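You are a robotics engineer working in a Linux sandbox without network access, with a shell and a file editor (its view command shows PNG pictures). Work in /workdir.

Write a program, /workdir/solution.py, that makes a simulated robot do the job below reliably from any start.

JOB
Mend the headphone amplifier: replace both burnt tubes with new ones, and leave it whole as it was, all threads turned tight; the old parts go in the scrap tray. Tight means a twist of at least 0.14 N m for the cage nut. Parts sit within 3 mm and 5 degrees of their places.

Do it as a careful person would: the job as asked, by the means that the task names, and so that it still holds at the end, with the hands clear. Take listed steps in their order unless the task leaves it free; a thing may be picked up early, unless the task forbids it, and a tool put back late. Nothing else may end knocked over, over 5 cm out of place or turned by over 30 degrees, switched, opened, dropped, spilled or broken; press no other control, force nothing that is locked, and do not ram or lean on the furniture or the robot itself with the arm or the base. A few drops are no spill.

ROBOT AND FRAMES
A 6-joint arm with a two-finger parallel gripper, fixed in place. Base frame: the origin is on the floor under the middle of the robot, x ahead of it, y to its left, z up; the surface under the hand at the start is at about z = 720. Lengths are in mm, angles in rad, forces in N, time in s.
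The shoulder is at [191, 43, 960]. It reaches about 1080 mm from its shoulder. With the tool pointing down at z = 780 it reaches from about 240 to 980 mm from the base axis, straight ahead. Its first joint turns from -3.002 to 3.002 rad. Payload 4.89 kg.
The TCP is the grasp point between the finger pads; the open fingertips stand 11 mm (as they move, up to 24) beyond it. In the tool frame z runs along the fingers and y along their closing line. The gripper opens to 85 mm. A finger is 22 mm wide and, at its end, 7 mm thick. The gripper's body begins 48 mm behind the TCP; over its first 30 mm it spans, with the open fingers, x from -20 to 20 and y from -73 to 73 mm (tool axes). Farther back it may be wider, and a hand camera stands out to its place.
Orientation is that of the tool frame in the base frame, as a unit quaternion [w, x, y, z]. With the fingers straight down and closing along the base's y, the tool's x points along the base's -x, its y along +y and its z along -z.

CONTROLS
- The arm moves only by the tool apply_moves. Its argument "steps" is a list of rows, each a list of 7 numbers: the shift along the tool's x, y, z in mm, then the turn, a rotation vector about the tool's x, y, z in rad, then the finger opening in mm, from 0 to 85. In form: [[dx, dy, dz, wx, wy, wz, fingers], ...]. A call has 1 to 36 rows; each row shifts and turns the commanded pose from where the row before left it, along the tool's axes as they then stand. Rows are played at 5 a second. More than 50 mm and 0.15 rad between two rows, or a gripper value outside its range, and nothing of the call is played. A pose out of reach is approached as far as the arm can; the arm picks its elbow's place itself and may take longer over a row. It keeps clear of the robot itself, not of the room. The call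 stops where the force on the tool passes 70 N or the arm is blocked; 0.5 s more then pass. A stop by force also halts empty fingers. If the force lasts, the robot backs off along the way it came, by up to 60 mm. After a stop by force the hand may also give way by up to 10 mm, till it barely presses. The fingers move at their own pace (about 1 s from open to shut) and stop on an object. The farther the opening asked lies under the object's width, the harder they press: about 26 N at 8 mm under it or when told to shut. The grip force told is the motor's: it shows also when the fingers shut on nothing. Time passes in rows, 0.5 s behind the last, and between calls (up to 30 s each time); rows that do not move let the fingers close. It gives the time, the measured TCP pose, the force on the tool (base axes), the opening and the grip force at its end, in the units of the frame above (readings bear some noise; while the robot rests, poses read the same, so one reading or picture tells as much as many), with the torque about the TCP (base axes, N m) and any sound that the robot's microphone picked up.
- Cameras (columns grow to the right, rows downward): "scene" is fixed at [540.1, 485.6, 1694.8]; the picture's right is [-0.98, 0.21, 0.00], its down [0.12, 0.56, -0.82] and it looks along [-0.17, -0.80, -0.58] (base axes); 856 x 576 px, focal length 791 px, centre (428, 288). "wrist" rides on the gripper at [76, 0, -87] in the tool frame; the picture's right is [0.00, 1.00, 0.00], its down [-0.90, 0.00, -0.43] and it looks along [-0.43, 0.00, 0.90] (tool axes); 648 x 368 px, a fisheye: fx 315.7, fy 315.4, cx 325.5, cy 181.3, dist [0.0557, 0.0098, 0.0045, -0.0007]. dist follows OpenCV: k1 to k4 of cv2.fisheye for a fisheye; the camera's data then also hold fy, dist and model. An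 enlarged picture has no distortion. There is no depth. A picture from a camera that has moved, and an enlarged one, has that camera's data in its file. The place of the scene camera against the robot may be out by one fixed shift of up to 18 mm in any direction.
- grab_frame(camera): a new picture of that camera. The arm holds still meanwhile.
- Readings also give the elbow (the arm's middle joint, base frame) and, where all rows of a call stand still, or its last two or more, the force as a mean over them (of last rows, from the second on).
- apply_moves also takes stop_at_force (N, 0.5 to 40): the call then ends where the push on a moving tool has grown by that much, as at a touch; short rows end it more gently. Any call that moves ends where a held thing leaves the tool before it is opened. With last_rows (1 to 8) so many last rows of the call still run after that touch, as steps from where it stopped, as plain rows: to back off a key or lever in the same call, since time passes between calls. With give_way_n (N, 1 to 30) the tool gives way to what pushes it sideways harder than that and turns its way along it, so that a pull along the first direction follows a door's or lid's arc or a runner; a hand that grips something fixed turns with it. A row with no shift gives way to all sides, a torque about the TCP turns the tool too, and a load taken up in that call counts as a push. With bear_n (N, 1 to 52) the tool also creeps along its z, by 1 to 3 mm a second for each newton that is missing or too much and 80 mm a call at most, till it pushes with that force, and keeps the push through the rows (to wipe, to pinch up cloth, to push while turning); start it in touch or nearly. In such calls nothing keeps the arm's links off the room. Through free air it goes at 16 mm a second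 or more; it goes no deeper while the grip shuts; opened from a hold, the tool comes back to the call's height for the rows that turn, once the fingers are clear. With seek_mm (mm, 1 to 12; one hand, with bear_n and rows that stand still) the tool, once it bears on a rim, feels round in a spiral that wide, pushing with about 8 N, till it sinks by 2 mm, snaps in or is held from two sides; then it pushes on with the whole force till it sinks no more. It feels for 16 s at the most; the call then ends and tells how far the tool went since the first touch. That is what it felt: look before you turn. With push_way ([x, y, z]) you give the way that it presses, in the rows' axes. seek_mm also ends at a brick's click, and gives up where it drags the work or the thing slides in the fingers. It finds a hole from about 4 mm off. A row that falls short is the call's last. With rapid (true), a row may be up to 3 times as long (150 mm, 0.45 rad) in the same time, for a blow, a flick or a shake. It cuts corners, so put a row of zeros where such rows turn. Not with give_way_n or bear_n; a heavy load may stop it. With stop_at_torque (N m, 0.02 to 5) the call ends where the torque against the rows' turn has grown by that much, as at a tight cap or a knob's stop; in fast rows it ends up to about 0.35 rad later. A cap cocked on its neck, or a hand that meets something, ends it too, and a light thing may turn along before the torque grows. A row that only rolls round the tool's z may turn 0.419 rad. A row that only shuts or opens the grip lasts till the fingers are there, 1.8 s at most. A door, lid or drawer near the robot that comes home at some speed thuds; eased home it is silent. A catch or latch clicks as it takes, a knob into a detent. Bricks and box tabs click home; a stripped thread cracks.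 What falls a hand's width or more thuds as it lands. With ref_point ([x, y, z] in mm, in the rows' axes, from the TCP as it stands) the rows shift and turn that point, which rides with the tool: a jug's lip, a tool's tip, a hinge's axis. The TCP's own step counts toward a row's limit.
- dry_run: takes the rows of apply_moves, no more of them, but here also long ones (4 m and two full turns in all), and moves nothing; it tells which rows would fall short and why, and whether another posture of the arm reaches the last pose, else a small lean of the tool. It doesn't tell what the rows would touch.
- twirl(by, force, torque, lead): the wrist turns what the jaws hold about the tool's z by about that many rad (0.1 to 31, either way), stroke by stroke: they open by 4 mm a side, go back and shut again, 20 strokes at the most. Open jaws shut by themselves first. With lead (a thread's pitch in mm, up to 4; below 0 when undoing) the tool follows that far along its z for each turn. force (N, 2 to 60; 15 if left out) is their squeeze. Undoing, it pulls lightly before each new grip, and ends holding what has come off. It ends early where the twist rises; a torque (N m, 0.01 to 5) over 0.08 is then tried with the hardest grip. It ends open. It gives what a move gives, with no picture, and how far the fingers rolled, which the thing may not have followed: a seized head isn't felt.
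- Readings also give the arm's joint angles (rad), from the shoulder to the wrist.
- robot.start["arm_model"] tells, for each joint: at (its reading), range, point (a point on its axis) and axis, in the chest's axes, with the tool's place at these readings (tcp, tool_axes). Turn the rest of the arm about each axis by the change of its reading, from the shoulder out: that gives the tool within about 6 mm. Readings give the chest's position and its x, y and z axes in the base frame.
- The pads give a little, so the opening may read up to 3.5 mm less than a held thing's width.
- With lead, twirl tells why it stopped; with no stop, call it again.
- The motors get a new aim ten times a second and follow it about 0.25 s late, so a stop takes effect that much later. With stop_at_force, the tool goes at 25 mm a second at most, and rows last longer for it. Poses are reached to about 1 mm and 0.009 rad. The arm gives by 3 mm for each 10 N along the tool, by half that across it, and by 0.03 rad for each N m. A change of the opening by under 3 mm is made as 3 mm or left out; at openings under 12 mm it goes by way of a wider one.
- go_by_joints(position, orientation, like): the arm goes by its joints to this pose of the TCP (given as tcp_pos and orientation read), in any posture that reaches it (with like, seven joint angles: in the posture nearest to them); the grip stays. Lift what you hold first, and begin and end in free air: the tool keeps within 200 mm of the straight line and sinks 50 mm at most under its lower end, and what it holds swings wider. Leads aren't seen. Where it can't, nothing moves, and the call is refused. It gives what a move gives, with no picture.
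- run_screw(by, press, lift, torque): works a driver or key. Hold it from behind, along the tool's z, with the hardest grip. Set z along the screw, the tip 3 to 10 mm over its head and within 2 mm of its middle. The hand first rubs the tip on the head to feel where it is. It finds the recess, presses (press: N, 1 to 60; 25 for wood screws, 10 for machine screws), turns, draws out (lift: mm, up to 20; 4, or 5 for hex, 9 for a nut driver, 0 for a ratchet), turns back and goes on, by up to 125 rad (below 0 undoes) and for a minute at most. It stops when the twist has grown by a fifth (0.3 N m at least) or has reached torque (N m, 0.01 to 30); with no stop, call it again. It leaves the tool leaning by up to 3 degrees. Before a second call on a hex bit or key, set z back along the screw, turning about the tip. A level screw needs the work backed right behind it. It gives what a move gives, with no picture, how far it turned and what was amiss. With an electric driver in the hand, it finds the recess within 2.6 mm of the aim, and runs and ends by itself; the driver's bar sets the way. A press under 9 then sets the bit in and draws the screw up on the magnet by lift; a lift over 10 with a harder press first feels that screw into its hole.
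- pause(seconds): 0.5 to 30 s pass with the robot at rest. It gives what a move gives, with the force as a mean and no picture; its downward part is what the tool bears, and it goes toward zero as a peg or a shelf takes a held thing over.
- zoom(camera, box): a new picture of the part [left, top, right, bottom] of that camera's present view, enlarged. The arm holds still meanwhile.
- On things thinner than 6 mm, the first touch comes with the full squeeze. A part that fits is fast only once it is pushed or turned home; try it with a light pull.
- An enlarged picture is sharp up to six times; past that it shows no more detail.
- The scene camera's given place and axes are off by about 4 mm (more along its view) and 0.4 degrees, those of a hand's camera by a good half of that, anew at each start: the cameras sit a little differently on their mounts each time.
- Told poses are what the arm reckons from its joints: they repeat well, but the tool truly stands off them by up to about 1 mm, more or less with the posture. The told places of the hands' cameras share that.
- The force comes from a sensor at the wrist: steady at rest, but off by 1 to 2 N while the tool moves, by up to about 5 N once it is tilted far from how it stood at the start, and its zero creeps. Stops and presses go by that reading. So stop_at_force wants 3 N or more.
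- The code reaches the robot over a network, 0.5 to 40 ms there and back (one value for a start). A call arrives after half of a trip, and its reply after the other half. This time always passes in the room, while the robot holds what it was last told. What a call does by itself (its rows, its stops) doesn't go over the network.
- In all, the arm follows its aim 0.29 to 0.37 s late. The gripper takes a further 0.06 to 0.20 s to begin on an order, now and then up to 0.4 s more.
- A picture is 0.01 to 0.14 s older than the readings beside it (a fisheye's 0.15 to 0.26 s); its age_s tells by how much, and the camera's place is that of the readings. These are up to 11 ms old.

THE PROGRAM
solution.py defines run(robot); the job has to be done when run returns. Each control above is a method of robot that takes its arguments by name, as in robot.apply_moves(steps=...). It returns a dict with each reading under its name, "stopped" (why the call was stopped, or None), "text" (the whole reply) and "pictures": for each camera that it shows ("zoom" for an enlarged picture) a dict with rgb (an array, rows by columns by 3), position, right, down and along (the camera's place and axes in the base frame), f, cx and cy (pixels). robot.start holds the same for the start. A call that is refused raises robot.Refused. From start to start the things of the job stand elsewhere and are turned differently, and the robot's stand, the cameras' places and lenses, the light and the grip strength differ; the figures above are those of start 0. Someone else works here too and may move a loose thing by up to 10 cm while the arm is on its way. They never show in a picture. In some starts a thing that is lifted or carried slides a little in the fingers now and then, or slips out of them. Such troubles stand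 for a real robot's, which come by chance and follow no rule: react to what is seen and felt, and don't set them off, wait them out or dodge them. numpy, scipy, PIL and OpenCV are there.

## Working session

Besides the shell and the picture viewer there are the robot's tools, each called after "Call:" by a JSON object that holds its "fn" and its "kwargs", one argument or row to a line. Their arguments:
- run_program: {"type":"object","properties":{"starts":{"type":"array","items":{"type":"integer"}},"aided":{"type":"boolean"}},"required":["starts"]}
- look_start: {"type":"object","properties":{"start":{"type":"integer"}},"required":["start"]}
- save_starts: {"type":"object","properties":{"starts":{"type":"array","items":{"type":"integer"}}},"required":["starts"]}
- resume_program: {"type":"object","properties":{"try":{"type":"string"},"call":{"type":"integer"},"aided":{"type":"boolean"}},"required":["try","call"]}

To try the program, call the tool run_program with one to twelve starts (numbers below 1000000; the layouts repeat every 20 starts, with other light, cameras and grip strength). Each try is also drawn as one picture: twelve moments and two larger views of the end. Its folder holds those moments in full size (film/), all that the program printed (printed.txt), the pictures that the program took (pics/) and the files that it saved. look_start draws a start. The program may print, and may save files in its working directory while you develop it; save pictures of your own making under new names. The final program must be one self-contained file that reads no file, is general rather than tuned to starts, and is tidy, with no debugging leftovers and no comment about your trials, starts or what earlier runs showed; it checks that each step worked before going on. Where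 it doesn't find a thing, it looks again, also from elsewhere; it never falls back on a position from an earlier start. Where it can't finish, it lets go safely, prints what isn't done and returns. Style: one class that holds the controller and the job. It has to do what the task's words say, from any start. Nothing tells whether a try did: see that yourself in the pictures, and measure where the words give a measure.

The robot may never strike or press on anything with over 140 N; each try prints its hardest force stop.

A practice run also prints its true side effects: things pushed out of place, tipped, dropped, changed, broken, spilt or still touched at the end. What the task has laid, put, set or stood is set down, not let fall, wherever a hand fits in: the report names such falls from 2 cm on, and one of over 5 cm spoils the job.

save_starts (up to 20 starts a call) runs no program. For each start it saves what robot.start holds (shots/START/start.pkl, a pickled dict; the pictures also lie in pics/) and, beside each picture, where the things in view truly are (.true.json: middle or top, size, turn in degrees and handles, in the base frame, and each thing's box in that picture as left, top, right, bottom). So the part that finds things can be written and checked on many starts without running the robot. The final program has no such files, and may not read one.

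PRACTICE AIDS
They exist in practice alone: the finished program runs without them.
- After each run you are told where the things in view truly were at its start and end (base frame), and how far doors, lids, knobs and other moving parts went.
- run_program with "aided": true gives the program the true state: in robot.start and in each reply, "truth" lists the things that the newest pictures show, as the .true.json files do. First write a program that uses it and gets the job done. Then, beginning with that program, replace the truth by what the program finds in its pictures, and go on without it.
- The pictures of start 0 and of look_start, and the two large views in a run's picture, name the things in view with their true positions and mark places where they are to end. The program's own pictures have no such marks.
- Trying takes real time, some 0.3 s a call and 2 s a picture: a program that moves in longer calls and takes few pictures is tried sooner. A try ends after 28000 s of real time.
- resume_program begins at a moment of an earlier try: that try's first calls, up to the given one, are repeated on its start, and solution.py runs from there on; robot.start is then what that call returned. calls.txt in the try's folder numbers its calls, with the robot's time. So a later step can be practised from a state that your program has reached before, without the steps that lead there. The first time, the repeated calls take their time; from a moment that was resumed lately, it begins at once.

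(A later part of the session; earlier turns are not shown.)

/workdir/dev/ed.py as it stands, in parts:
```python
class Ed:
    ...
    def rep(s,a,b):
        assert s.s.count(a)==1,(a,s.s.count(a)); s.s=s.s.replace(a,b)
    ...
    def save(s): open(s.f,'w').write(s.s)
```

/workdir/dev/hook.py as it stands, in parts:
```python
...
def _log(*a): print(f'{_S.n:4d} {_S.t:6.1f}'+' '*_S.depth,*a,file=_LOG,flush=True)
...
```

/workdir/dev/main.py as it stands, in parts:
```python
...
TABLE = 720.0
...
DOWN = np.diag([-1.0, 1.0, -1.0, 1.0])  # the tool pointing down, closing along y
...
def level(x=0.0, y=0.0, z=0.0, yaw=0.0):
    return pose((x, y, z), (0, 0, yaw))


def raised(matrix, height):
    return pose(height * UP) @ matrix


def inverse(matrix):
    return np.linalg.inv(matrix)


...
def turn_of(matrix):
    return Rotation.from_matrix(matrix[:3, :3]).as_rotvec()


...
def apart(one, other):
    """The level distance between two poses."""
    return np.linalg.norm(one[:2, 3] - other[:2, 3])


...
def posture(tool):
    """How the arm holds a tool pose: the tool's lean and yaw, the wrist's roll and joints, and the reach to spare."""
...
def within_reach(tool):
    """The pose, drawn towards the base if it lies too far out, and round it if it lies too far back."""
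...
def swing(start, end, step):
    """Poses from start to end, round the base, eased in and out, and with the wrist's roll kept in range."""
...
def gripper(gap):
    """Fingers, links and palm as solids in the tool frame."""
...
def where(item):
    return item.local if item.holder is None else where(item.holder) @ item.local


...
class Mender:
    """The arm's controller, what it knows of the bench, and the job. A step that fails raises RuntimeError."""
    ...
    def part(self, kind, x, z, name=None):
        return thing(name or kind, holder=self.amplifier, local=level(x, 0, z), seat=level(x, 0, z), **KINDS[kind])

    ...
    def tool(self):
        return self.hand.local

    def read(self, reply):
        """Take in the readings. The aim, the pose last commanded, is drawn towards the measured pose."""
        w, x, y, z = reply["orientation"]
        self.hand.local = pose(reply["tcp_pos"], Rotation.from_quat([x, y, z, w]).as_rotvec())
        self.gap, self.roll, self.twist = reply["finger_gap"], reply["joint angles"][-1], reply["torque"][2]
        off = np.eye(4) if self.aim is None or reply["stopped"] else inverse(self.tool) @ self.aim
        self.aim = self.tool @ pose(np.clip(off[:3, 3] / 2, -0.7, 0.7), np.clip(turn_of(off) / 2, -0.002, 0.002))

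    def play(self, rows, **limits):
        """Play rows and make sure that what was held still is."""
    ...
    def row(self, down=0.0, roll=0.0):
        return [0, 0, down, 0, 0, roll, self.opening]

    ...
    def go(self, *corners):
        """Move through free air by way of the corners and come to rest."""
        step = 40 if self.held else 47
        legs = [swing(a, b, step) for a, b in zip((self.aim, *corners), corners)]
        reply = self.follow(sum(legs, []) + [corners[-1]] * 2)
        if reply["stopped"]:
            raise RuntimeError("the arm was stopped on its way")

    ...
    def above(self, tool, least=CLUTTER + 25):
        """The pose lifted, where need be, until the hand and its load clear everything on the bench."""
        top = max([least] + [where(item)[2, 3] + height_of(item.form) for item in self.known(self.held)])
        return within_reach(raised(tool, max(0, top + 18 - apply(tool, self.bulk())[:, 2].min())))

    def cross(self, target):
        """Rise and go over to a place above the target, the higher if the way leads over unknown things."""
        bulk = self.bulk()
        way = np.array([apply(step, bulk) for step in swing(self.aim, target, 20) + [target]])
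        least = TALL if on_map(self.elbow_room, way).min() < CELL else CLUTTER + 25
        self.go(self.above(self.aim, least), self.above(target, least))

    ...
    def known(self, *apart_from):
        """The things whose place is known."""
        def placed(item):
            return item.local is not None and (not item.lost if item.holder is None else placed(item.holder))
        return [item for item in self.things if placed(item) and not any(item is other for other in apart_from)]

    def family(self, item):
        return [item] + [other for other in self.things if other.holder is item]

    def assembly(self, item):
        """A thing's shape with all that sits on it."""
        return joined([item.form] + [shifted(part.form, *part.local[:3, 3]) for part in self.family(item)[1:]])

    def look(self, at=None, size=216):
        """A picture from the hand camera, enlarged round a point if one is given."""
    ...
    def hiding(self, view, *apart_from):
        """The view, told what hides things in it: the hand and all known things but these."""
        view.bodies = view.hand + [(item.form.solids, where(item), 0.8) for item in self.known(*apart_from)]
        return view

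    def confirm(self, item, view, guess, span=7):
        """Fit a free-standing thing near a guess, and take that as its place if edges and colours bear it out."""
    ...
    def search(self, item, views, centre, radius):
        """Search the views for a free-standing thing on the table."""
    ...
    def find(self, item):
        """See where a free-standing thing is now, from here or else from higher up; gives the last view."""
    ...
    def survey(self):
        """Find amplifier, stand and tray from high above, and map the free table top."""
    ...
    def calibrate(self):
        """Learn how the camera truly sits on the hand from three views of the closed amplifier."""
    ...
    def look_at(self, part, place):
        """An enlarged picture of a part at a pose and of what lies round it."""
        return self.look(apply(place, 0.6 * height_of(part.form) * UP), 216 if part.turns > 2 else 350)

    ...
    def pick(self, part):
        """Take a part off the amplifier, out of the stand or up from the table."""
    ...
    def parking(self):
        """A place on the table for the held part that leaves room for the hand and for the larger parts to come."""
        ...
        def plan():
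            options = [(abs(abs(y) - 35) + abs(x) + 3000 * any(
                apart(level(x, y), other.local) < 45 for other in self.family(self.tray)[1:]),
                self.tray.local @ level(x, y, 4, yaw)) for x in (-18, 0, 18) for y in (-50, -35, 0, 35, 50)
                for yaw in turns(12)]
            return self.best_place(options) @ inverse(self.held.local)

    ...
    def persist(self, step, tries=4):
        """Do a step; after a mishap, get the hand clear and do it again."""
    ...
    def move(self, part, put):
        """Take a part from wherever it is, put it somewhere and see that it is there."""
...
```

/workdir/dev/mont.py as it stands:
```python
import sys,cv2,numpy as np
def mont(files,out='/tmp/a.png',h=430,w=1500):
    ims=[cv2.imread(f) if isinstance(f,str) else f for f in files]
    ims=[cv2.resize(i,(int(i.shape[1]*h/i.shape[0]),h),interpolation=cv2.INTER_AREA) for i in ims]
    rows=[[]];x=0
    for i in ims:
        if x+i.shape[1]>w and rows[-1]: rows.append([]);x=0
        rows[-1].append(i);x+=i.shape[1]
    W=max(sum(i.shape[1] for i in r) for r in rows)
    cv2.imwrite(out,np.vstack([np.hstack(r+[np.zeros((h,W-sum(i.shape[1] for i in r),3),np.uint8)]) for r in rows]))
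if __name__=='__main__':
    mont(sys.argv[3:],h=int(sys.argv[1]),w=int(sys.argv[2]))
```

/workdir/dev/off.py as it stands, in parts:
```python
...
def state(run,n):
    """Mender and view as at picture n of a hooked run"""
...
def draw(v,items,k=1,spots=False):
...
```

```bash
cd /workdir; cat dev/hook.py; cat dev/lg.sh; cat dev/off.py; sort -k2 -n /tmp/mon.txt | head -5
```

```text
# ======== dev hook ========
import time as _time, pickle as _pickle, traceback as _tb
_LOG=open('log.txt','w'); _S=SimpleNamespace(m=None,n=0,t=0,truth=[],pic=0,depth=0,last={},seen={})
np.set_printoptions(precision=2,suppress=True,linewidth=200)
def _log(*a): print(f'{_S.n:4d} {_S.t:6.1f}'+' '*_S.depth,*a,file=_LOG,flush=True)
def _p(P): return '(%.1f %.1f %.1f y%.1f t%.1f)'%(*P[:3,3],np.degrees(yaw_of(P)),np.degrees(np.arccos(min(1,abs(P[2,2])))))
class _Spy:
    def __init__(s,r): s.r=r; s.start=r.start; s.Refused=r.Refused
    def __getattr__(s,name):
        def f(**k):
            try: r=getattr(s.r,name)(**k)
            except s.r.Refused as e: _log('REFUSED',name,str(e)[:300],k); raise
            _S.n+=1; _S.t=r.get('time_s',_S.t)
            if 'truth' in r:
                _S.truth=r['truth']
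                for t in r['truth']:
                    if t['name']=='scrap tray' and 'top' in t: t['centre']=t['top'][:2]+[734.]; t['tilt']=0; t['foot_top_z']=[]
                    if t['name'] in('headphone amplifier','tube stand','scrap tray','amplifier leaflet') and 'centre' in t:
                        o=_S.seen.get(t['name'])
                        if o is not None and np.linalg.norm(np.array(o)-t['centre'])>2.1: _log('MOVED',t['name'],o,t['centre'],t['yaw'])
                        if o is None or np.linalg.norm(np.array(o)-t['centre'])>2.1: _S.seen[t['name']]=t['centre']
            if 'tcp_pos' in r:
                _log('.',len(k.get('steps',[])),{a:b for a,b in k.items() if a!='steps'} or '',r['tcp_pos'],'F',r['force'],'Tz',r['torque'][2],'g',r['finger_gap'],'j7',r['joint angles'][-1],(r['stopped'] or '')[8:75],r.get('heard') or '')
                if any(a.startswith('out of reach') for a in r): _log('REACH',[(a,b) for a,b in r.items() if a.startswith('out of')],r['joint angles'])
                if r['stopped'] and 'as much as was asked' not in r['stopped'] and 'amount asked' not in r['stopped']: _log('STOP',r['stopped'],'|',r['text'][-200:].replace('\n',' / '))
            else:
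                _S.pic=_S.n; _S.picture=list(r['pictures'].values())[0]
            return r
        return f
def _wrap(name):
    f=getattr(Mender,name)
    def g(self,*a,**k):
        _log('>',name,*[x.name if hasattr(x,'name') else _p(x) if isinstance(x,np.ndarray) and x.shape==(4,4) else '' for x in a]); _S.depth+=1
        try: r=f(self,*a,**k)
        except RuntimeError as e:
            if not hasattr(e,'told'): e.told=1; _log('MISHAP',e); _truth(None)
            raise
        finally: _S.depth-=1
        if name in('confirm','search','check_hold','lower_onto','press_home'): _log('<',name,r)
        if name=='settle': _log('< miss',level(yaw=-posture(a[0]).bearing)[:3,:3]@(self.tool[:3,3]-a[0][:3,3]))
        if name=='check_hold': _log('  hold',_p(self.held.local)); _truth(self.held)
        if name=='locate':
            _log('LOCATED',a[0].name,apply(r,(0,0,height_of(a[0].form)/2)),_p(r),'amp',apply(inverse(self.amplifier.local),apply(r,(0,0,height_of(a[0].form)/2))),*[(t['centre'],t['yaw'],t['tilt']) for t in _S.truth if t['name']=='tube '+a[0].name])
        if name=='tighten': _log('TIGHT',self.twist)
        if name=='calibrate': _log('  mount',self.mount[:3,3],np.degrees(turn_of(self.mount)))
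        if name in('withdraw',): _truth(None,self.tool)
        return r
    setattr(Mender,name,g)
def _truth(item,near=None):
    for t in _S.truth:
        if 'centre' not in t: continue
        P=where(item) if item else near
        if (P is None and t['name'] not in('amplifier leaflet',) and 'shirt' not in t['name']) or (P is not None and np.linalg.norm(P[:2,3]-t['centre'][:2])<10):
            _log('  T',t['name'],t['centre'],t['yaw'],t['tilt'],t['foot_top_z'],*(['est',_p(P)] if item else []))
for _n in('survey','calibrate','pick','reach_for','withdraw','tighten','park','scrap','mount_part','aim_at','lower_onto','press_home','unscrew','screw_on','set_down','find','search','confirm','check_hold','settle','draw_back','retire','recover','tip_up','rescue','locate','inspect'):
    if hasattr(Mender,_n): _wrap(_n)
_look=Mender.look
def _look2(self,*a,**k):
    v=_look(self,*a,**k); v.n=_S.n; v.rgb=np.ascontiguousarray(_S.picture['rgb'][:,:,::-1]); v.draw=v.rgb.copy()
    d={a:b for a,b in _S.picture.items() if a!='rgb'}
    st=dict(pic=d,tool=self.tool,gap=self.gap,mount=self.mount,green=self.green,truth=_S.truth,opening=self.opening,roll=self.roll,
        things=[(t.name,None if t.holder is None else 'hand' if t.holder is self.hand else [u is t.holder for u in self.things].index(True),t.local,getattr(t,'lost',False)) for t in self.things],free=np.packbits(self.free),room=np.minimum(self.elbow_room,255).astype(np.uint8))
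    _pickle.dump(st,open(f'v{v.n:04d}.pkl','wb')); cv2.imwrite(f'v{v.n:04d}.jpg',v.rgb,[cv2.IMWRITE_JPEG_QUALITY,96]); return v
Mender.look=_look2
_fit=fit_edges
def fit_edges(views,form,place,slack,start=None):
    P,q=_fit(views,form,place,slack,start); d=inverse(place)@P; view=views[-1]
    p,px,n,sc=visible_edges(view,form,P)
    _log(f'fit v{view.n} n{len(p)} q{q:.2f}',_p(P),'d',d[:3,3],np.degrees(turn_of(d)),'col %.2f'%colour_match(view,form,P) if form.spots else '')
    return P,q
_bh=Mender.best_hold
def _bh2(self,part):
    c,T,w=_bh(self,part); g=inverse(part.local)@T; _log('HOLD',(g@level(z=finger_reach(w-9)))[:3,3].round(),posture(g).lean[:2],w,'lean %.2f cost %.0f'%(np.linalg.norm(posture(T).lean),c)); return c,T,w
Mender.best_hold=_bh2
_solve=solve_mount
def solve_mount(*a):
    r=_solve(*a); _log('misfit %.2f'%r[2],_p(r[1])); return r
def run(robot):
    t0=_time.time()
    try: Mender(_Spy(robot)).mend()
    except Exception: _log(_tb.format_exc()); print(_tb.format_exc()[-400:])
    _log('END real',_time.time()-t0)
#!/bin/bash
# dev/lg.sh RUN FROM TO : compact log
awk -v a=$2 -v b=$3 '$1>=a && $1<=b' /workdir/runs/$1/log.txt | tr -s ' ' | grep -v "> confirm\|< confirm\|> check_hold\|> settle\|> find\|> aim_at" | sed -E "s/^ ?([0-9]+) [0-9.]+ /\1 /; s/in row ([0-9]+): the force on the tool chan.{0,30}/STOP\1/; s/'stop_at_force'/f/; s/, /,/g; s/ j7 [-0-9.]+//" | cut -c1-130 | head -${4:-70}
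import sys,pickle,cv2,time,glob,numpy as np
sys.path.insert(0,'/workdir/dev')
import main as V
from main import *
from mont import mont
np.set_printoptions(precision=2,suppress=True,linewidth=190)
class Fake:
    Refused=KeyError
    def __init__(s): s.start=pickle.load(open('/workdir/shots/0/start.pkl','rb'))
def old(m,run,tag):
    d=pickle.load(open(f'/workdir/runs/{run}/x_{tag}.pkl','rb')); d['rgb']=cv2.imread(f'/workdir/runs/{run}/x_{tag}.png')[:,:,::-1]
    T=np.eye(4); T[:3,:3]=d['R']; T[:3,3]=d['p']; m.hand.local=m.aim=T; m.gap=d['gap']
    if m.green is None: m.green=table_green(d)
    v=make_view(d,m.mount,m.green); v.hand=[(gripper(d['gap']),T,.8)]; v.truth=d['truth']; v.rgb=d['rgb']; return v
def state(run,n):
    """Mender and view as at picture n of a hooked run"""
    f=glob.glob(f'/workdir/runs/{run}*')[0]; s=pickle.load(open(f'{f}/v{n:04d}.pkl','rb')); m=Mender(Fake())
    d=dict(s['pic']); d['rgb']=cv2.imread(f'{f}/v{n:04d}.jpg')[:,:,::-1]
    m.hand.local=m.aim=s['tool']; m.gap=s['gap']; m.mount=s['mount']; m.green=s['green']; m.opening=s['opening']; m.roll=s['roll']
    m.free=np.unpackbits(s['free'])[:CELLS[0]*CELLS[1]].reshape(CELLS)>0; m.elbow_room=s['room'].astype(np.float32)
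    m.inland=CELL*cv2.distanceTransform(cv2.fillConvexPoly(np.zeros(CELLS,np.uint8),cv2.convexHull(np.argwhere(m.free)[:,::-1].astype(np.int32)),1),cv2.DIST_L2,3)
    for t,(nm,h,l,lost) in zip(m.things,s['things']):
        t.holder=None if h is None else m.hand if h=='hand' else m.things[h]; t.local=l; t.lost=lost
        if h=='hand': m.held=t
    v=make_view(d,m.mount,m.green); v.hand=[(gripper(m.gap),m.tool,.8)]; v.truth=s['truth']; v.rgb=d['rgb']; return m,v
def draw(v,items,k=1,spots=False):
    im=cv2.resize(np.ascontiguousarray(v.rgb[:,:,::-1]).astype(np.uint8),None,fx=k,fy=k,interpolation=cv2.INTER_CUBIC)
    for form,place in items:
        p,px,n,sc=visible_edges(v,form,place)
        if len(p):
            off,w=edge_offsets(v,px,n,np.maximum(.45*sc,1.65))
            for q,o,ww,s in zip(px,off,w,sc):
                cv2.circle(im,tuple(np.round(((q+.5)*k-.5)*8).astype(int)),10,(0,255,0) if ww>.5 and abs(o)<.65*max(.45*s,1.65) else (0,0,255),-1,cv2.LINE_AA,3)
        if spots:
            for s in form.spots:
                q=project(v,apply(place,[s[:3]])); l=likeness(sample(v.tone,q[None])[0,0],s[3])
                cv2.circle(im,tuple(np.round((q[0]+.5)*k).astype(int)),4,(255,255,0) if l>.5 else (255,0,255),1)
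    return im
def tr(v,name): return [t for t in v.truth if t['name']==name and 'centre' in t]
19:00:59 2192 164/193/2 164/201/2 141/198/2 164/197/2 160/198/2 136/196/2 135/192/2 296/306/2 175/203/2 136/198/2 164/201/2 164/201/2
19:00:19 2200 164/193/2 164/201/2 136/198/2 164/197/2 141/198/2 136/196/2 141/192/2 284/284/2 175/203/2 147/198/2 164/201/2 164/201/2
19:00:49 2202 164/193/2 164/201/2 136/198/2 164/197/2 136/198/2 141/196/2 141/192/2 282/306/2 175/203/2 147/198/2 164/201/2 164/201/2
19:01:19 2203 164/193/2 164/201/2 136/198/2 164/197/2 136/198/2 136/196/2 135/192/2 282/306/2 175/203/2 136/198/2 164/201/2 164/201/2
19:00:29 2204 164/193/2 164/201/2 136/198/2 164/197/2 136/198/2 136/196/2 135/192/2 296/296/2 175/203/2 136/198/2 164/201/2 164/201/2
```

```bash
cd /workdir; ls runs | tail -14; for s in 40 41 42 43 44 45 46 47 48 49 50 51; do grep -h TIGHT runs/017_start$s/log.txt | cut -c1-150 | head -3; done; dev/lg.sh 017_start45 288 304 40
```

```text
016_start8
016_start9
017_start40
017_start41
017_start42
017_start43
017_start44
017_start45
017_start46
017_start47
017_start48
017_start49
017_start50
017_start51
 392  721.9    TIGHT 0.3
 460  850.3    TIGHT 0.23
 398  770.8    TIGHT 0.33
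 454  887.0    TIGHT 0.23
 394  751.3    TIGHT 0.25
 450  866.5    TIGHT 0.26
 458  872.9    TIGHT 0.31
 514  984.0    TIGHT 0.19
 401  743.0    TIGHT 0.31
 475  888.6    TIGHT 0.26
 419  742.6    TIGHT 0.29
 479  858.4    TIGHT 0.25
 407  745.3    TIGHT 0.29
 468  863.8    TIGHT 0.22
 405  733.5    TIGHT 0.26
 462  841.8    TIGHT 0.27
 392  735.9    TIGHT 0.25
 447  847.9    TIGHT 0.23
 389  739.5    TIGHT 0.28
 445  848.7    TIGHT 0.32
 410  769.9    TIGHT 0.26
 468  892.3    TIGHT 0.25
 402  764.0    TIGHT 0.22
 459  880.9    TIGHT 0.25
288 . 14 {f: 4} [467.2,-536.7,869.9] F [0.2,-0.3,0.6] Tz -0.01 g 34.0 STOP14 
288 > withdraw retainer
289 . 1 [467.3,-536.5,869.8] F [0.6,-0.7,0.5] Tz -0.02 g 47.9 
290 . 5 [467.2,-536.5,910.3] F [-0.1,-0.3,0.2] Tz -0.03 g 47.9 
290 T tube retainer [467.0,-538.0,848.0] -101.0 0 [844.0,852.0]
290 < lower_onto True
290 > inspect retainer
291 fit v291 n227 q0.92 (466.0 -537.4 844.0 y-100.4 t0.0) d [ 0.66 0.46 -0. ] [ 0. 0. -0.12] col 0.67
291 > pick cap
291 > reach_for cap
292 . 14 [130.6,-639.5,926.8] F [0.7,-0.2,-0.2] Tz 0.0 g 29.9 
293 fit v293 n83 q0.77 (131.1 -640.0 720.0 y45.0 t0.0) d [0.72 0.4 0. ] [-0. 0. -0.] col 0.93
294 . 8 [130.9,-639.6,789.4] F [0.2,-0.2,-0.1] Tz 0.0 g 29.9 
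294 > inspect cap
295 fit v295 n83 q0.00 (131.3 -640.8 720.0 y45.0 t0.0) d [ 0.25 -0.29 0. ] [ 0. 0. -0.] col 0.52
295 MISHAP the cap is not where it should be
295 T headphone amplifier [500.0,-543.0,802.0] -101.0 0 [720.0,884.0]
295 T tube cage [292.0,-572.0,786.0] -105.0 0 [720.0,852.0]
295 T new tube [473.0,-506.0,807.0] -145.0 0 [767.0,847.0]
295 T new tube [461.0,-569.0,807.0] -115.0 0 [767.0,847.0]
295 T retainer cap [81.0,-711.0,727.0] -127.0 0 [720.0,735.0]
295 T cage nut [670.0,-502.0,727.0] -98.0 0 [720.0,735.0]
295 T cage nut [500.0,-321.0,727.0] -128.0 0 [720.0,735.0]
295 T burnt tube [802.0,-406.0,764.0] -77.0 0 [724.0,804.0]
295 T scrap tray [779.0,-380.0,734.0] -137.0 0 []
295 T tube stand [365.0,-803.0,730.0] -131.0 0 [720.0,740.0]
295 > draw_back
296 . 1 [130.9,-639.6,789.4] F [0.2,-0.2,0.0] Tz 0.0 g 42.0 
297 . 26 {f: 30} [130.5,-640.2,919.1] F [0.1,-0.5,0.2] Tz -0.02 g 42.0 
297 > pick cap
297 > reach_for cap
298 . 5 [131.4,-641.1,927.4] F [0.1,0.1,-0.1] Tz -0.01 g 29.9 
299 fit v299 n83 q0.02 (130.8 -640.8 720.0 y45.0 t0.0) d [-0.13 0.03 0. ] [-0. -0. -0.] col 0.51
300 . 12 [130.5,-640.3,1130.3] F [0.3,0.2,0.0] Tz -0.03 g 29.9 
301 > search cap 
301 fit v301 n83 q0.67 (80.6 -710.8 720.0 y-0.0 t0.0) d [-0.36 -0.01 0. ] [-0. 0. -0.] col 0.90
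301 < search True
302 . 9 [80.7,-710.9,927.3] F [0.6,-0.5,0.6] Tz 0.0 g 29.9 
303 fit v303 n83 q0.83 (79.5 -711.0 720.0 y-0.0 t0.0) d [-1.03 -0.18 0. ] [-0. -0. -0.] col 0.93
304 . 8 [80.8,-710.8,790.1] F [0.2,0.0,0.4] Tz 0.0 g 29.9 
```

```bash
cd /workdir; dev/lg.sh 017_start47 326 346 70; grep -c . runs/017_start47/printed.txt
```

```text
326 fit v326 n320 q0.90 (330.7 742.1 720.0 y14.9 t0.0) d [-0.16 -0.03 -0. ] [-0. -0. 0.01] col 0.76
327 . 5 [330.4,742.1,882.7] F [-0.2,-0.4,0.4] Tz 0.02 g 36.3 
327 < miss [-0.16 0.2 -0.56]
328 . 7 {f: 6} [330.7,741.9,855.7] F [0.1,-0.7,0.6] Tz 0.03 g 36.3 
329 . 1 [330.7,741.9,855.6] F [0.5,0.0,0.7] Tz 0.02 g 14.1 
330 . 4 {f: 30} [330.4,742.2,870.2] F [0.1,-0.5,-2.4] Tz 0.0 g 14.1 
330 > mount_part
331 . 30 [544.4,221.9,1152.1] F [0.1,-0.1,-2.6] Tz -0.01 g 14.1 
332 fit v332 n0 q0.00 (545.5 222.2 720.0 y-90.8 t0.0) d [ 0. 0. -0.] [ 0. -0. -0.] col 1.00
333 . 12 [545.5,221.9,1129.1] F [0.5,-0.4,-2.2] Tz 0.0 g 14.1 
334 > search amplifier 
334 fit v334 n470 q0.15 (651.2 376.5 720.0 y-4.0 t0.0) d [9.5 3.14 0. ] [ 0. -0. 0.85] col 0.55
334 < search False
335 . 7 [585.1,94.0,1130.4] F [0.5,-0.3,-2.2] Tz -0.02 g 14.1 
336 > search amplifier 
336 fit v334 n703 q0.15 (649.2 443.5 720.0 y-35.8 t0.0) d [-11.83 12.65 0. ] [-0. 0. 6.33] col 0.41
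336 fit v336 n1090 q0.15 (657.9 439.0 720.0 y-48.9 t0.0) d [-2.37 15.19 0. ] [-0. 0. -6.78] col 0.46
336 < search False
337 . 11 [475.0,335.3,1129.5] F [0.5,-0.2,-2.3] Tz 0.01 g 14.1 
338 > search amplifier 
338 fit v338 n0 q0.00 (689.5 462.2 720.0 y-162.4 t0.0) d [0. 0. 0.] [0. 0. 0.] col 1.00
338 fit v334 n496 q0.11 (703.1 458.9 720.0 y-160.6 t0.0) d [-12.03 7.21 0. ] [-0. 0. 1.81] col 0.53
338 < search False
338 MISHAP the amplifier was not found
338 T headphone amplifier [577.0,222.0,802.0] -91.0 0 [720.0,884.0]
338 T tube retainer [544.0,222.0,848.0] -91.0 0 [844.0,852.0]
338 T tube cage [475.0,336.0,1058.0] -141.0 0 [991.0,1124.0]
338 T new tube [544.0,254.0,807.0] 0.0 0 [767.0,847.0]
338 T new tube [543.0,190.0,807.0] -10.0 0 [767.0,847.0]
338 T retainer cap [544.0,292.0,860.0] -91.0 0 [853.0,868.0]
338 T retainer cap [543.0,152.0,860.0] -67.0 0 [853.0,868.0]
338 T cage nut [409.0,360.0,727.0] -53.0 0 [720.0,735.0]
338 T cage nut [450.0,420.0,727.0] -68.0 0 [720.0,735.0]
338 T burnt tube [412.0,581.0,764.0] -68.0 0 [724.0,804.0]
338 T burnt tube [345.0,558.0,764.0] -3.0 0 [724.0,804.0]
338 T scrap tray [376.0,572.0,734.0] -67.0 0 []
338 > draw_back
339 . 1 {f: 30} [475.3,335.3,1131.9] F [-0.4,0.0,-2.0] Tz 0.0 g 14.1 
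339 > mount_part
340 . 11 [544.9,222.3,1038.0] F [0.2,-0.5,-2.6] Tz 0.0 g 14.1 
341 fit v341 n42 q0.88 (546.5 220.1 720.0 y-90.4 t0.0) d [ 2.06 1.03 -0. ] [-0. -0. 0.36] col 1.00
342 fit v342 n186 q0.96 (545.5 224.0 1005.0 y-91.0 t0.2) d [-1.65 0.44 -3. ] [-0.05 -0.01 0.03] col 0.70
342 < check_hold True
342 hold (-1.5 -1.4 138.6 y-179.9 t0.3)
342 T tube retainer [544.0,222.0,848.0] -91.0 0 [844.0,852.0] est (545.2 224.2 899.4 y-91.0 t0.2)
342 T tube cage [544.0,224.0,966.0] -91.0 0 [900.0,1033.0] est (545.2 224.2 899.4 y-91.0 t0.2)
342 fit v342 n72 q0.94 (546.2 220.5 720.0 y-90.4 t0.0) d [-0.37 -0.25 0. ] [-0. -0. 0.01] col 1.00
343 . 4 [545.8,219.1,1041.6] F [-0.2,-0.1,-2.4] Tz 0.01 g 14.1 
343 < miss [0.32 0.2 0. ]
344 . 20 {f: 8} [545.2,218.7,941.9] F [0.4,-0.5,-2.2] Tz 0.01 g 14.1 
345 . 3 [545.2,218.7,941.2] F [0.3,-0.6,-1.9] Tz 0.02 g 14.1 
346 fit v346 n189 q0.98 (546.0 220.7 908.1 y-90.5 t0.2) d [-0.31 0.14 -0.08] [-0.09 0.06 -0.02] col 0.62
346 < check_hold True
346 hold (-1.9 -1.4 138.7 y-179.9 t0.2)
346 T tube retainer [544.0,222.0,848.0] -91.0 0 [844.0,852.0] est (545.6 220.8 802.5 y-90.5 t0.2)
346 T tube cage [544.0,220.0,869.0] -90.0 0 [803.0,936.0] est (545.6 220.8 802.5 y-90.5 t0.2)
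346 fit v346 n157 q0.85 (545.6 222.2 720.0 y-90.4 t0.0) d [-1.77 -0.64 -0. ] [-0. -0. -0.01] col 0.96
0
```

```bash
cd /workdir; dev/lg.sh 017_start43 490 520 60; cat dev/extra.py dev/drops* 2>/dev/null | head -60; ls dev
```

```text
490 . 15 [228.4,-583.5,905.2] F [0.0,-0.2,0.2] Tz 0.02 g 30.5 
491 . 1 [228.6,-583.8,906.4] F [0.0,-0.8,-0.1] Tz 0.01 g 30.5 
492 . 1 [227.0,-582.6,906.3] F [-3.9,4.5,1.4] Tz 0.02 g 20.5 
493 . 14 {'stop_at_torque': 0.08} [226.4,-582.6,905.0] F [-4.4,4.4,1.7] Tz 0.02 g 20.5 
494 . 1 [226.4,-582.6,905.0] F [-0.5,-0.3,0.2] Tz -0.02 g 30.5 
495 . 15 [228.5,-584.1,904.8] F [0.9,-0.4,-0.2] Tz 0.02 g 30.5 
496 . 1 [226.9,-583.2,905.0] F [-3.1,1.9,0.9] Tz 0.03 g 20.5 
497 . 14 {'stop_at_torque': 0.08} [226.6,-582.9,903.7] F [-3.9,4.6,1.6] Tz -0.02 g 20.5 
498 . 1 [226.5,-582.9,903.7] F [0.9,0.3,0.0] Tz -0.01 g 30.5 
499 . 15 [228.3,-584.0,903.6] F [0.3,-0.2,0.2] Tz 0.01 g 30.5 
500 . 1 [229.2,-583.7,904.5] F [-0.1,-0.6,0.0] Tz 0.02 g 30.5 
501 . 1 [226.8,-583.2,904.7] F [-3.8,3.0,1.5] Tz 0.0 g 20.5 
502 . 14 {'stop_at_torque': 0.08} [226.7,-583.2,903.4] F [-5.5,2.5,2.8] Tz 0.03 g 20.5 
503 . 1 [226.6,-583.2,903.5] F [0.5,0.6,0.0] Tz 0.0 g 30.5 
504 . 15 [228.9,-583.2,903.0] F [-0.1,0.7,0.5] Tz 0.01 g 30.5 
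505 . 1 [227.3,-582.6,903.0] F [-4.5,3.2,1.2] Tz -0.01 g 20.5 
506 . 14 {'stop_at_torque': 0.08} [225.8,-583.1,902.1] F [1.3,0.5,0.1] Tz -0.08 g 20.5 in row 13: the torque grew by the amount as
507 . 3 [225.8,-583.0,902.1] F [0.6,-0.2,0.8] Tz 0.06 g 20.5 
508 . 3 [225.8,-583.0,902.1] F [0.9,-0.5,0.5] Tz 0.08 g 20.5 
509 . 3 [225.8,-582.9,902.1] F [-0.2,1.5,0.5] Tz 0.13 g 20.5 
510 . 3 [225.8,-582.8,902.1] F [1.2,-0.7,-0.2] Tz 0.15 g 20.5 
511 . 3 [225.9,-582.8,902.1] F [-0.3,2.5,1.4] Tz 0.17 g 20.5 
512 . 3 [225.9,-582.8,902.1] F [0.7,-0.5,0.7] Tz 0.14 g 20.5 
513 . 3 [225.9,-582.7,902.0] F [-0.5,1.0,-0.1] Tz 0.23 g 20.5 
514 . 3 [226.0,-582.7,902.0] F [-0.9,0.3,0.7] Tz 0.19 g 20.8 
514 TIGHT 0.19
514 > withdraw cage nut
515 . 1 [226.0,-582.7,902.0] F [-0.1,0.4,0.3] Tz -0.01 g 34.3 
516 . 5 [225.9,-583.8,950.3] F [0.5,0.1,-0.1] Tz 0.01 g 34.3 
516 T cage nut [227.0,-584.0,885.0] -23.0 0 [877.0,892.0]
516 < lower_onto True
516 > inspect cage nut
517 fit v517 n95 q0.93 (228.1 -583.4 877.0 y-129.1 t0.0) d [ 0.06 -0.28 -0. ] [0. 0. 0.] col 0.52
517 > retire
517 > draw_back
518 . 1 [225.9,-583.8,950.2] F [0.7,0.2,0.1] Tz 0.01 g 46.4 
519 . 1 {f: 30} [225.7,-584.0,952.5] F [0.1,0.3,-0.1] Tz 0.01 g 46.4 
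520 . 6 [226.1,-584.4,1052.2] F [0.0,-0.1,-0.2] Tz 0.0 g 46.4 
520 END real 2064.9529824256897

_D=SimpleNamespace(at=None,done=set(),rng=None,spin=0,P={('cage',1):.5,('retainer',1):1,('retainer',0):1,('cage',0):1})
_tu=Mender.take_up
def _tu2(self,part,place,lift):
    if _D.rng is None: _D.rng=np.random.default_rng(int(_time.time()*1000)%100000+int(abs(place[0,3])*10))
    on=int(part.holder is self.amplifier); key=(part.name,on); late=self.new[1].holder is self.amplifier
    if key in _D.P and key not in _D.done and (on or late) and not part.lost:
        _D.done.add(key)
        if _D.rng.random()<_D.P[key]: _D.at=_S.t+(_D.rng.uniform(1.9,3.0) if key==('retainer',1) else _D.rng.uniform(1.5,2.5)); _D.spin=key!=('cage',1); _D.gap=self.gap
    return _tu(self,part,place,lift)
Mender.take_up=_tu2
_ga=_Spy.__getattr__
def _am(s,**k):
    f=_ga(s,'apply_moves'); rows=k['steps']
    if _D.at is not None and (_D.at-_S.t)/.2<len(rows)-1:
        n=max(0,int((_D.at-_S.t)/.2)); rows=[list(r) for r in rows[:n+3]]; _D.at=None
        w=_D.rng.uniform(-1,1,6)*[5,5,0,.04,.04,.05]*_D.spin*('stop_at_force' not in k)
        for r in rows[n:]: r[6]=_D.gap+20; r[:6]=np.r_[np.add(r[:3],w[:3]),np.clip(np.add(r[3:6],w[3:]),-.08,.08)].tolist()
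        _log('DROPPING'); f(**{**k,'steps':rows}); r=dict(f(steps=[[0,0,-25,0,0,0,_D.gap+20],[0]*7])); r['stopped']='dropped'; r['finger_gap']=0.; return r
    return f(**k)
_Spy.apply_moves=_am
__pycache__
base.py
d2.py
dims.py
droppics.py
drops.py
e1.py
e2.py
e3.py
e4.py
e5.py
e6.py
ed.py
hook.py
lg.sh
main.py
main_009.py
main_010.py
main_017.py
mk.sh
mon.py
mon.sh
mont.py
off.py
scen.py
sum.sh
tools.py
vis.py
x1.py
```

```bash
cd /workdir; grep -h "MOVED" runs/*/log.txt | awk '{print $4,$5}' | sort | uniq -c; grep -H "MOVED headphone\|MOVED tube\|MOVED scrap" runs/*/log.txt | cut -c1-150 | head -30; cat > /tmp/t30.py <<'E'
import sys; sys.path.insert(0,'/workdir/dev')
from off import *
ims=[]
for n in (332,334,336,338):
    m,v=state('017_start47',n); m.hiding(v,*m.family(m.amplifier))
    ims.append(draw(v,[(m.assembly(m.amplifier),m.amplifier.local)],spots=True))
cv2.imwrite('/tmp/a.png',np.vstack([np.hstack(ims[:2]),np.hstack(ims[2:])]))
E
python3 /tmp/t30.py
```

```text
      1 amplifier [393.0,
      1 amplifier [455.0,
      1 amplifier [630.0,
      1 amplifier [646.0,
      3 amplifier leaflet
      3 headphone amplifier
      1 scrap tray
runs/010_start21/log.txt: 440  840.0     MOVED headphone amplifier [393.0, 425.0, 802.0] [392.0, 427.0, 802.0] -38.0
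runs/010_start26/log.txt: 365  700.6     MOVED headphone amplifier [613.0, 39.0, 802.0] [612.0, 41.0, 802.0] -125.0
runs/011_start12/log.txt: 387  709.9  MOVED scrap tray [292.0, 856.0, 734.0] [291.0, 860.0, 734.0] -31.0
runs/014_start5/log.txt: 167  385.3    MOVED headphone amplifier [500.0, -544.0, 802.0] [543.0, -553.0, 802.0] -95.0
```

View /tmp/a.png

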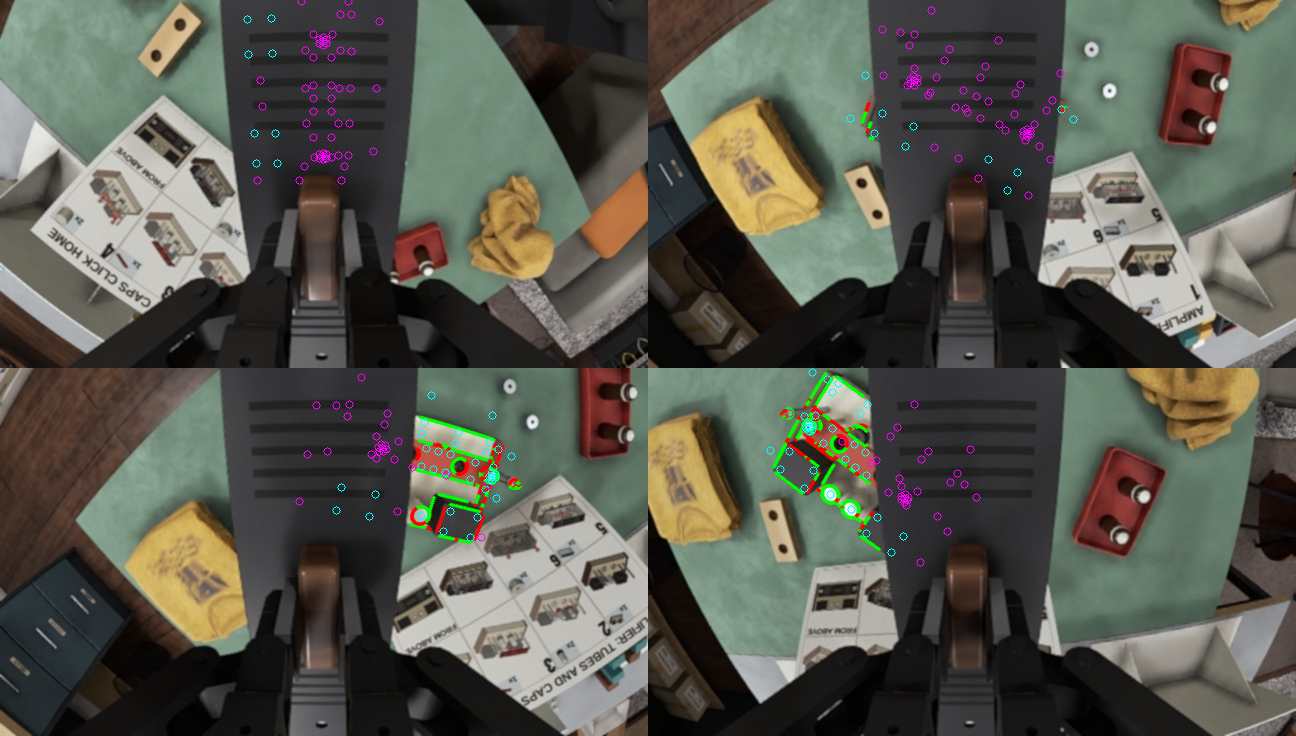

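```bash
cd /workdir; for f in runs/*/log.txt; do if grep -q "slipped out" $f; then python3 - $f <<'E'
import sys,re
L=open(sys.argv[1]).read().split('\n')
for i,l in enumerate(L):
    if 'slipped out' in l and 'MISHAP' in l and not any('DROPPING' in x for x in L[max(0,i-6):i]):
        prev=[x for x in L[:i] if re.match(r'\s*\d+\s+[\d.]+\s+\. ',x)][-4:]
        print(sys.argv[1][5:-8],l.split('MISHAP')[1][:22],' | '.join(' '.join(re.sub(r'F \[.*?\] Tz \S+|j7.*|\{.*?\}','',x).split()) for x in prev)[:260])
E
fi; done; ls runs | wc -l
```

```text
009_start10  the cage slipped out  98 233.2 . 1 [484.9, 571.8, 930.6] g 36.8 | 99 235.2 . 7 [484.9, 571.7, 904.0] g 36.5 | 100 236.7 . 1 [484.9, 571.9, 903.3] g 14.1 | 101 239.8 . 33 [484.8, 571.7, 955.8] g 0.0
010_start15  the cage slipped out  310 568.9 . 7 [148.9, 641.3, 856.1] g 35.6 | 311 570.3 . 1 [148.8, 641.4, 856.1] g 14.0 | 312 571.7 . 4 [149.1, 641.4, 870.8] g 14.0 | 313 573.1 . 18 [149.3, 641.8, 999.0] g 0.0
010_start23  the retainer slipped  249 470.9 . 4 [539.5, -360.9, 744.9] g 48.1 | 250 472.1 . 1 [539.5, -360.9, 745.0] g 34.0 | 251 473.5 . 4 [539.9, -361.0, 759.6] g 34.0 | 252 474.9 . 18 [539.6, -361.1, 902.0] g 0.0
010_start25  the retainer slipped  252 496.0 . 4 [550.2, -309.7, 745.3] g 48.3 | 253 497.3 . 1 [550.2, -309.7, 745.5] g 34.0 | 254 498.8 . 4 [550.3, -309.7, 759.8] g 34.0 | 255 500.6 . 23 [550.0, -311.7, 928.2] g 0.0
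010_start27  the cage slipped out  130 245.9 . 5 [544.0, 221.6, 930.2] g 36.4 | 131 247.9 . 7 [544.1, 221.4, 902.6] g 36.4 | 132 249.3 . 1 [544.0, 221.3, 902.7] g 13.9 | 133 251.5 . 33 [544.0, 221.4, 936.2] g 0.0
014_start5  the cage slipped out  189 452.5 . 6 [325.8, -577.4, 1040.6] g 49.9 | 191 457.1 . 9 [325.4, -576.9, 879.2] g 49.9 | 192 459.0 . 21 [326.4, -576.7, 874.2] g 49.9 | 193 461.2 . 26 [326.2, -576.8, 909.4] g 40.8
015_start0  the cage slipped out  136 262.8 . 1 [263.6, -504.7, 930.4] g 37.2 | 137 265.0 . 7 [263.6, -505.1, 903.4] g 37.2 | 138 266.3 . 1 [263.5, -504.2, 903.2] g 14.1 | 139 270.6 . 33 [263.8, -505.7, 977.6] g 0.0
015_start5  the cage slipped out  177 458.6 . 9 [179.1, -548.7, 786.5] g 57.6 | 178 461.3 . 9 [190.1, -555.0, 765.2] g 57.6 | 179 463.4 . 1 [190.0, -554.9, 765.2] g 49.9 | 180 465.7 . 25 [190.0, -555.1, 795.3] g 21.6
016_start12  the cage nut slipped  112 225.1 . 14 [497.4, 285.3, 909.5] g 20.5 | 113 227.0 . 6 [498.1, 285.4, 915.8] g 20.5 | 114 228.6 . 5 [498.3, 285.0, 936.1] g 20.5 | 115 233.9 . 24 [138.3, 670.4, 1041.7] g 0.0
017_start43  the retainer slipped  288 543.1 . 4 [20.8, -790.8, 744.8] g 48.3 | 289 544.3 . 1 [20.8, -790.9, 744.8] g 34.0 | 290 545.8 . 4 [21.0, -790.9, 759.3] g 34.0 | 291 550.4 . 24 [282.0, -523.6, 1042.6] g 0.0
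89
```

```bash
cd /workdir; cat dev/ed.py dev/mk.sh; cat > /tmp/e40.py <<'E'
import sys; sys.path.insert(0,'/workdir/dev')
from ed import Ed
e=Ed()
e.rep('''        view.hand = [(gripper(self.gap), self.tool, 0.8)]
        return view
''','''        view.tool, view.hand = self.tool, [(gripper(self.gap), self.tool, 0.8)]
        return view
''')
e.rep('''        view.bodies = view.hand + [(item.form.solids, where(item), 0.8) for item in self.known(*apart_from)]
        return view
''','''        view.bodies = view.hand + [(item.form.solids, view.tool @ item.local if item is self.held else where(item), 0.8)
                                   for item in self.known(*apart_from)]
        return view
''')
e.rep('''            view.bodies = view.hand + ([(self.held.form.solids, where(self.held), 2)] if self.held else [])
''','''            view.bodies = view.hand + ([(self.held.form.solids, view.tool @ self.held.local, 2)] if self.held else [])
''')
e.rep('''            if self.search(item, views, item.local[:2, 3], 130 + 50 * len(views)):
                return views[-1]
''','''            if (self.confirm(item, views[-1], item.local)
                    or self.search(item, views, item.local[:2, 3], 130 + 50 * len(views))):
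                return views[-1]
''')
e.rep('''            self.cross(plan())
            self.find(item)
''','''            self.cross(plan(), stoop=True)
            self.find(item)
''')
e.rep('''    def cross(self, target):
        """Rise and go over to a place above the target, the higher if the way leads over unknown things."""
''','''    def cross(self, target, stoop=False):
        """Rise and go over to a place above the target, the higher if the way leads over unknown things."""
''')
e.rep('''        self.go(self.above(self.aim, least), self.above(target, least))
''','''        self.go(self.above(self.aim, least), self.above(target, least), *[self.above(target)] * stoop)
''')
e.rep('''        self.go(self.above(where(part) @ grip), within_reach(raised(where(part) @ grip, hover)))
''','''        self.go(self.above(where(part) @ grip), within_reach(raised(where(part) @ grip, hover)))
''')
e.save()
E
python3 /tmp/e40.py
sed -i 's/v.hand=\[(gripper(m.gap),m.tool,.8)\];/v.tool=m.tool; v.hand=[(gripper(m.gap),m.tool,.8)];/' dev/off.py
cat > /tmp/t31.py <<'E'
import sys; sys.path.insert(0,'/workdir/dev')
from off import *
vs=[state('017_start47',n)[1] for n in (334,336,338)]
for k,n in ((2,336),(3,338)):
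    m,_=state('017_start47',n); P=m.amplifier.local.copy()
    print(m.confirm(m.amplifier,vs[k-1],P)); m.amplifier.local=P@level(60,50,0,.3)
    print(m.search(m.amplifier,vs[:k],P[:2,3],130+50*k), (inverse(P)@m.amplifier.local)[:3,3])
E
python3 /tmp/t31.py
```

```text
class Ed:
    def __init__(s,f='/workdir/dev/main.py'): s.f=f; s.s=open(f).read()
    def rep(s,a,b):
        assert s.s.count(a)==1,(a,s.s.count(a)); s.s=s.s.replace(a,b)
    def fn(s,name,text,indent='    '):
        """replace a whole def"""
        import re
        m=re.search(r'^%sdef %s\(.*?(?=^%s(def |# ---|@)|^\S|\Z)'%(indent,name,indent),s.s,re.S|re.M) if indent else re.search(r'^def %s\(.*?\n(?=\n\n|\Z)'%name,s.s,re.S|re.M)
        assert m,name
        old=m.group(0); tail=old[len(old.rstrip('\n')):]
        s.s=s.s[:m.start()]+(text.strip('\n')+tail if text.strip() else '')+s.s[m.end():]
    def save(s): open(s.f,'w').write(s.s)
#!/bin/bash
cd /workdir; if [ "$1" = final ]; then cp dev/main.py solution.py; else cat dev/main.py dev/hook.py ${1:+dev/$1.py} > solution.py; fi; python3 -m py_compile solution.py && wc -l solution.py
True
True [ 1.7  0.7 -0. ]
True
True [ 1.7  0.7 -0. ]
```

```bash
cd /workdir; cat > dev/small.py <<'E'

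def _mend(self):
    rng=np.random.default_rng(int(abs(self.tool[0,3]*100)))
    self.survey(); self.calibrate()
    def trial(part,name):
        for k in range(4):
            self.persist(lambda:self.pick(part))
            place=self.parking(); T=place@inverse(part.local)
            a,b=self.above(self.aim),self.above(T)
            if apart(a,b)<100:
                self.go(a,self.above(self.amplifier.local@level(z=200)@DOWN)); a=self.above(self.aim)
            self.go(a); P=swing(self.aim,b,40)+[b]*2
            cut=int(rng.choice([1,2,3,4,5])); n=max(1,len(P)-cut-1)
            steps=[inverse(x)@y for x,y in zip([self.aim]+P,P)][:n+2]
            rows=[[*s[:3,3],*turn_of(s),0 if i<n-1 else self.gap+14] for i,s in enumerate(steps)]
            self.held=None; self.opening=self.gap+14; self.play(rows[-36:]); part.holder,part.local,part.lost=None,where(part),True
            P0=part.local; x,y=P0[:2,3]; self.play([self.row()]*5)
            self.cross(level(x,y,1060,posture(self.tool).yaw)@level(-60)@DOWN); self.look()
            known=[where(t)[:2,3] for t in self.known()]
            c=[t for t in _S.truth if t['name']==name and 'centre' in t]
            c=sorted(c,key=lambda t:-min(np.linalg.norm(np.array(t['centre'][:2])-q) for q in known))
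            if not c or min(np.linalg.norm(np.array(c[0]['centre'][:2])-q) for q in known)<6: _log('LANDED',name,'cut',cut,'unseen'); return
            t=c[0]; _log('LANDED',name,'cut',cut,'from %.0f'%(P0[2,3]-720),'off',np.array(t['centre'][:2])-P0[:2,3],t['centre'],t['tilt'],t['foot_top_z'])
            if t['tilt']>5 or t['foot_top_z'][0]>722:
                for roll in (2.3,.8,-.8,-2.3):
                    yaw=posture(level(x,y,1060)@DOWN).bearing-roll
                    self.cross(level(x,y,1060,yaw)@level(-60)@DOWN); self.look(np.array([x,y,TABLE+60]),340)
                part.local=level(*t['centre'][:2],TABLE); part.lost=False
                self.cross(part.local@level(z=60,yaw=posture(self.tool).yaw)@DOWN); self.look(); self.look_at(part,part.local)
                return
            part.local=level(*t['centre'][:2],TABLE); part.lost=False
    for nut in self.nuts: trial(nut,'cage nut')
    self.move(self.cage,self.park)
    for cap in self.caps: trial(cap,'retainer cap')
    self.move(self.retainer,self.park)
    trial(self.burnt[0],'burnt tube')
Mender.mend=_mend
E
dev/mk.sh small
```

```text
1514 solution.py
```

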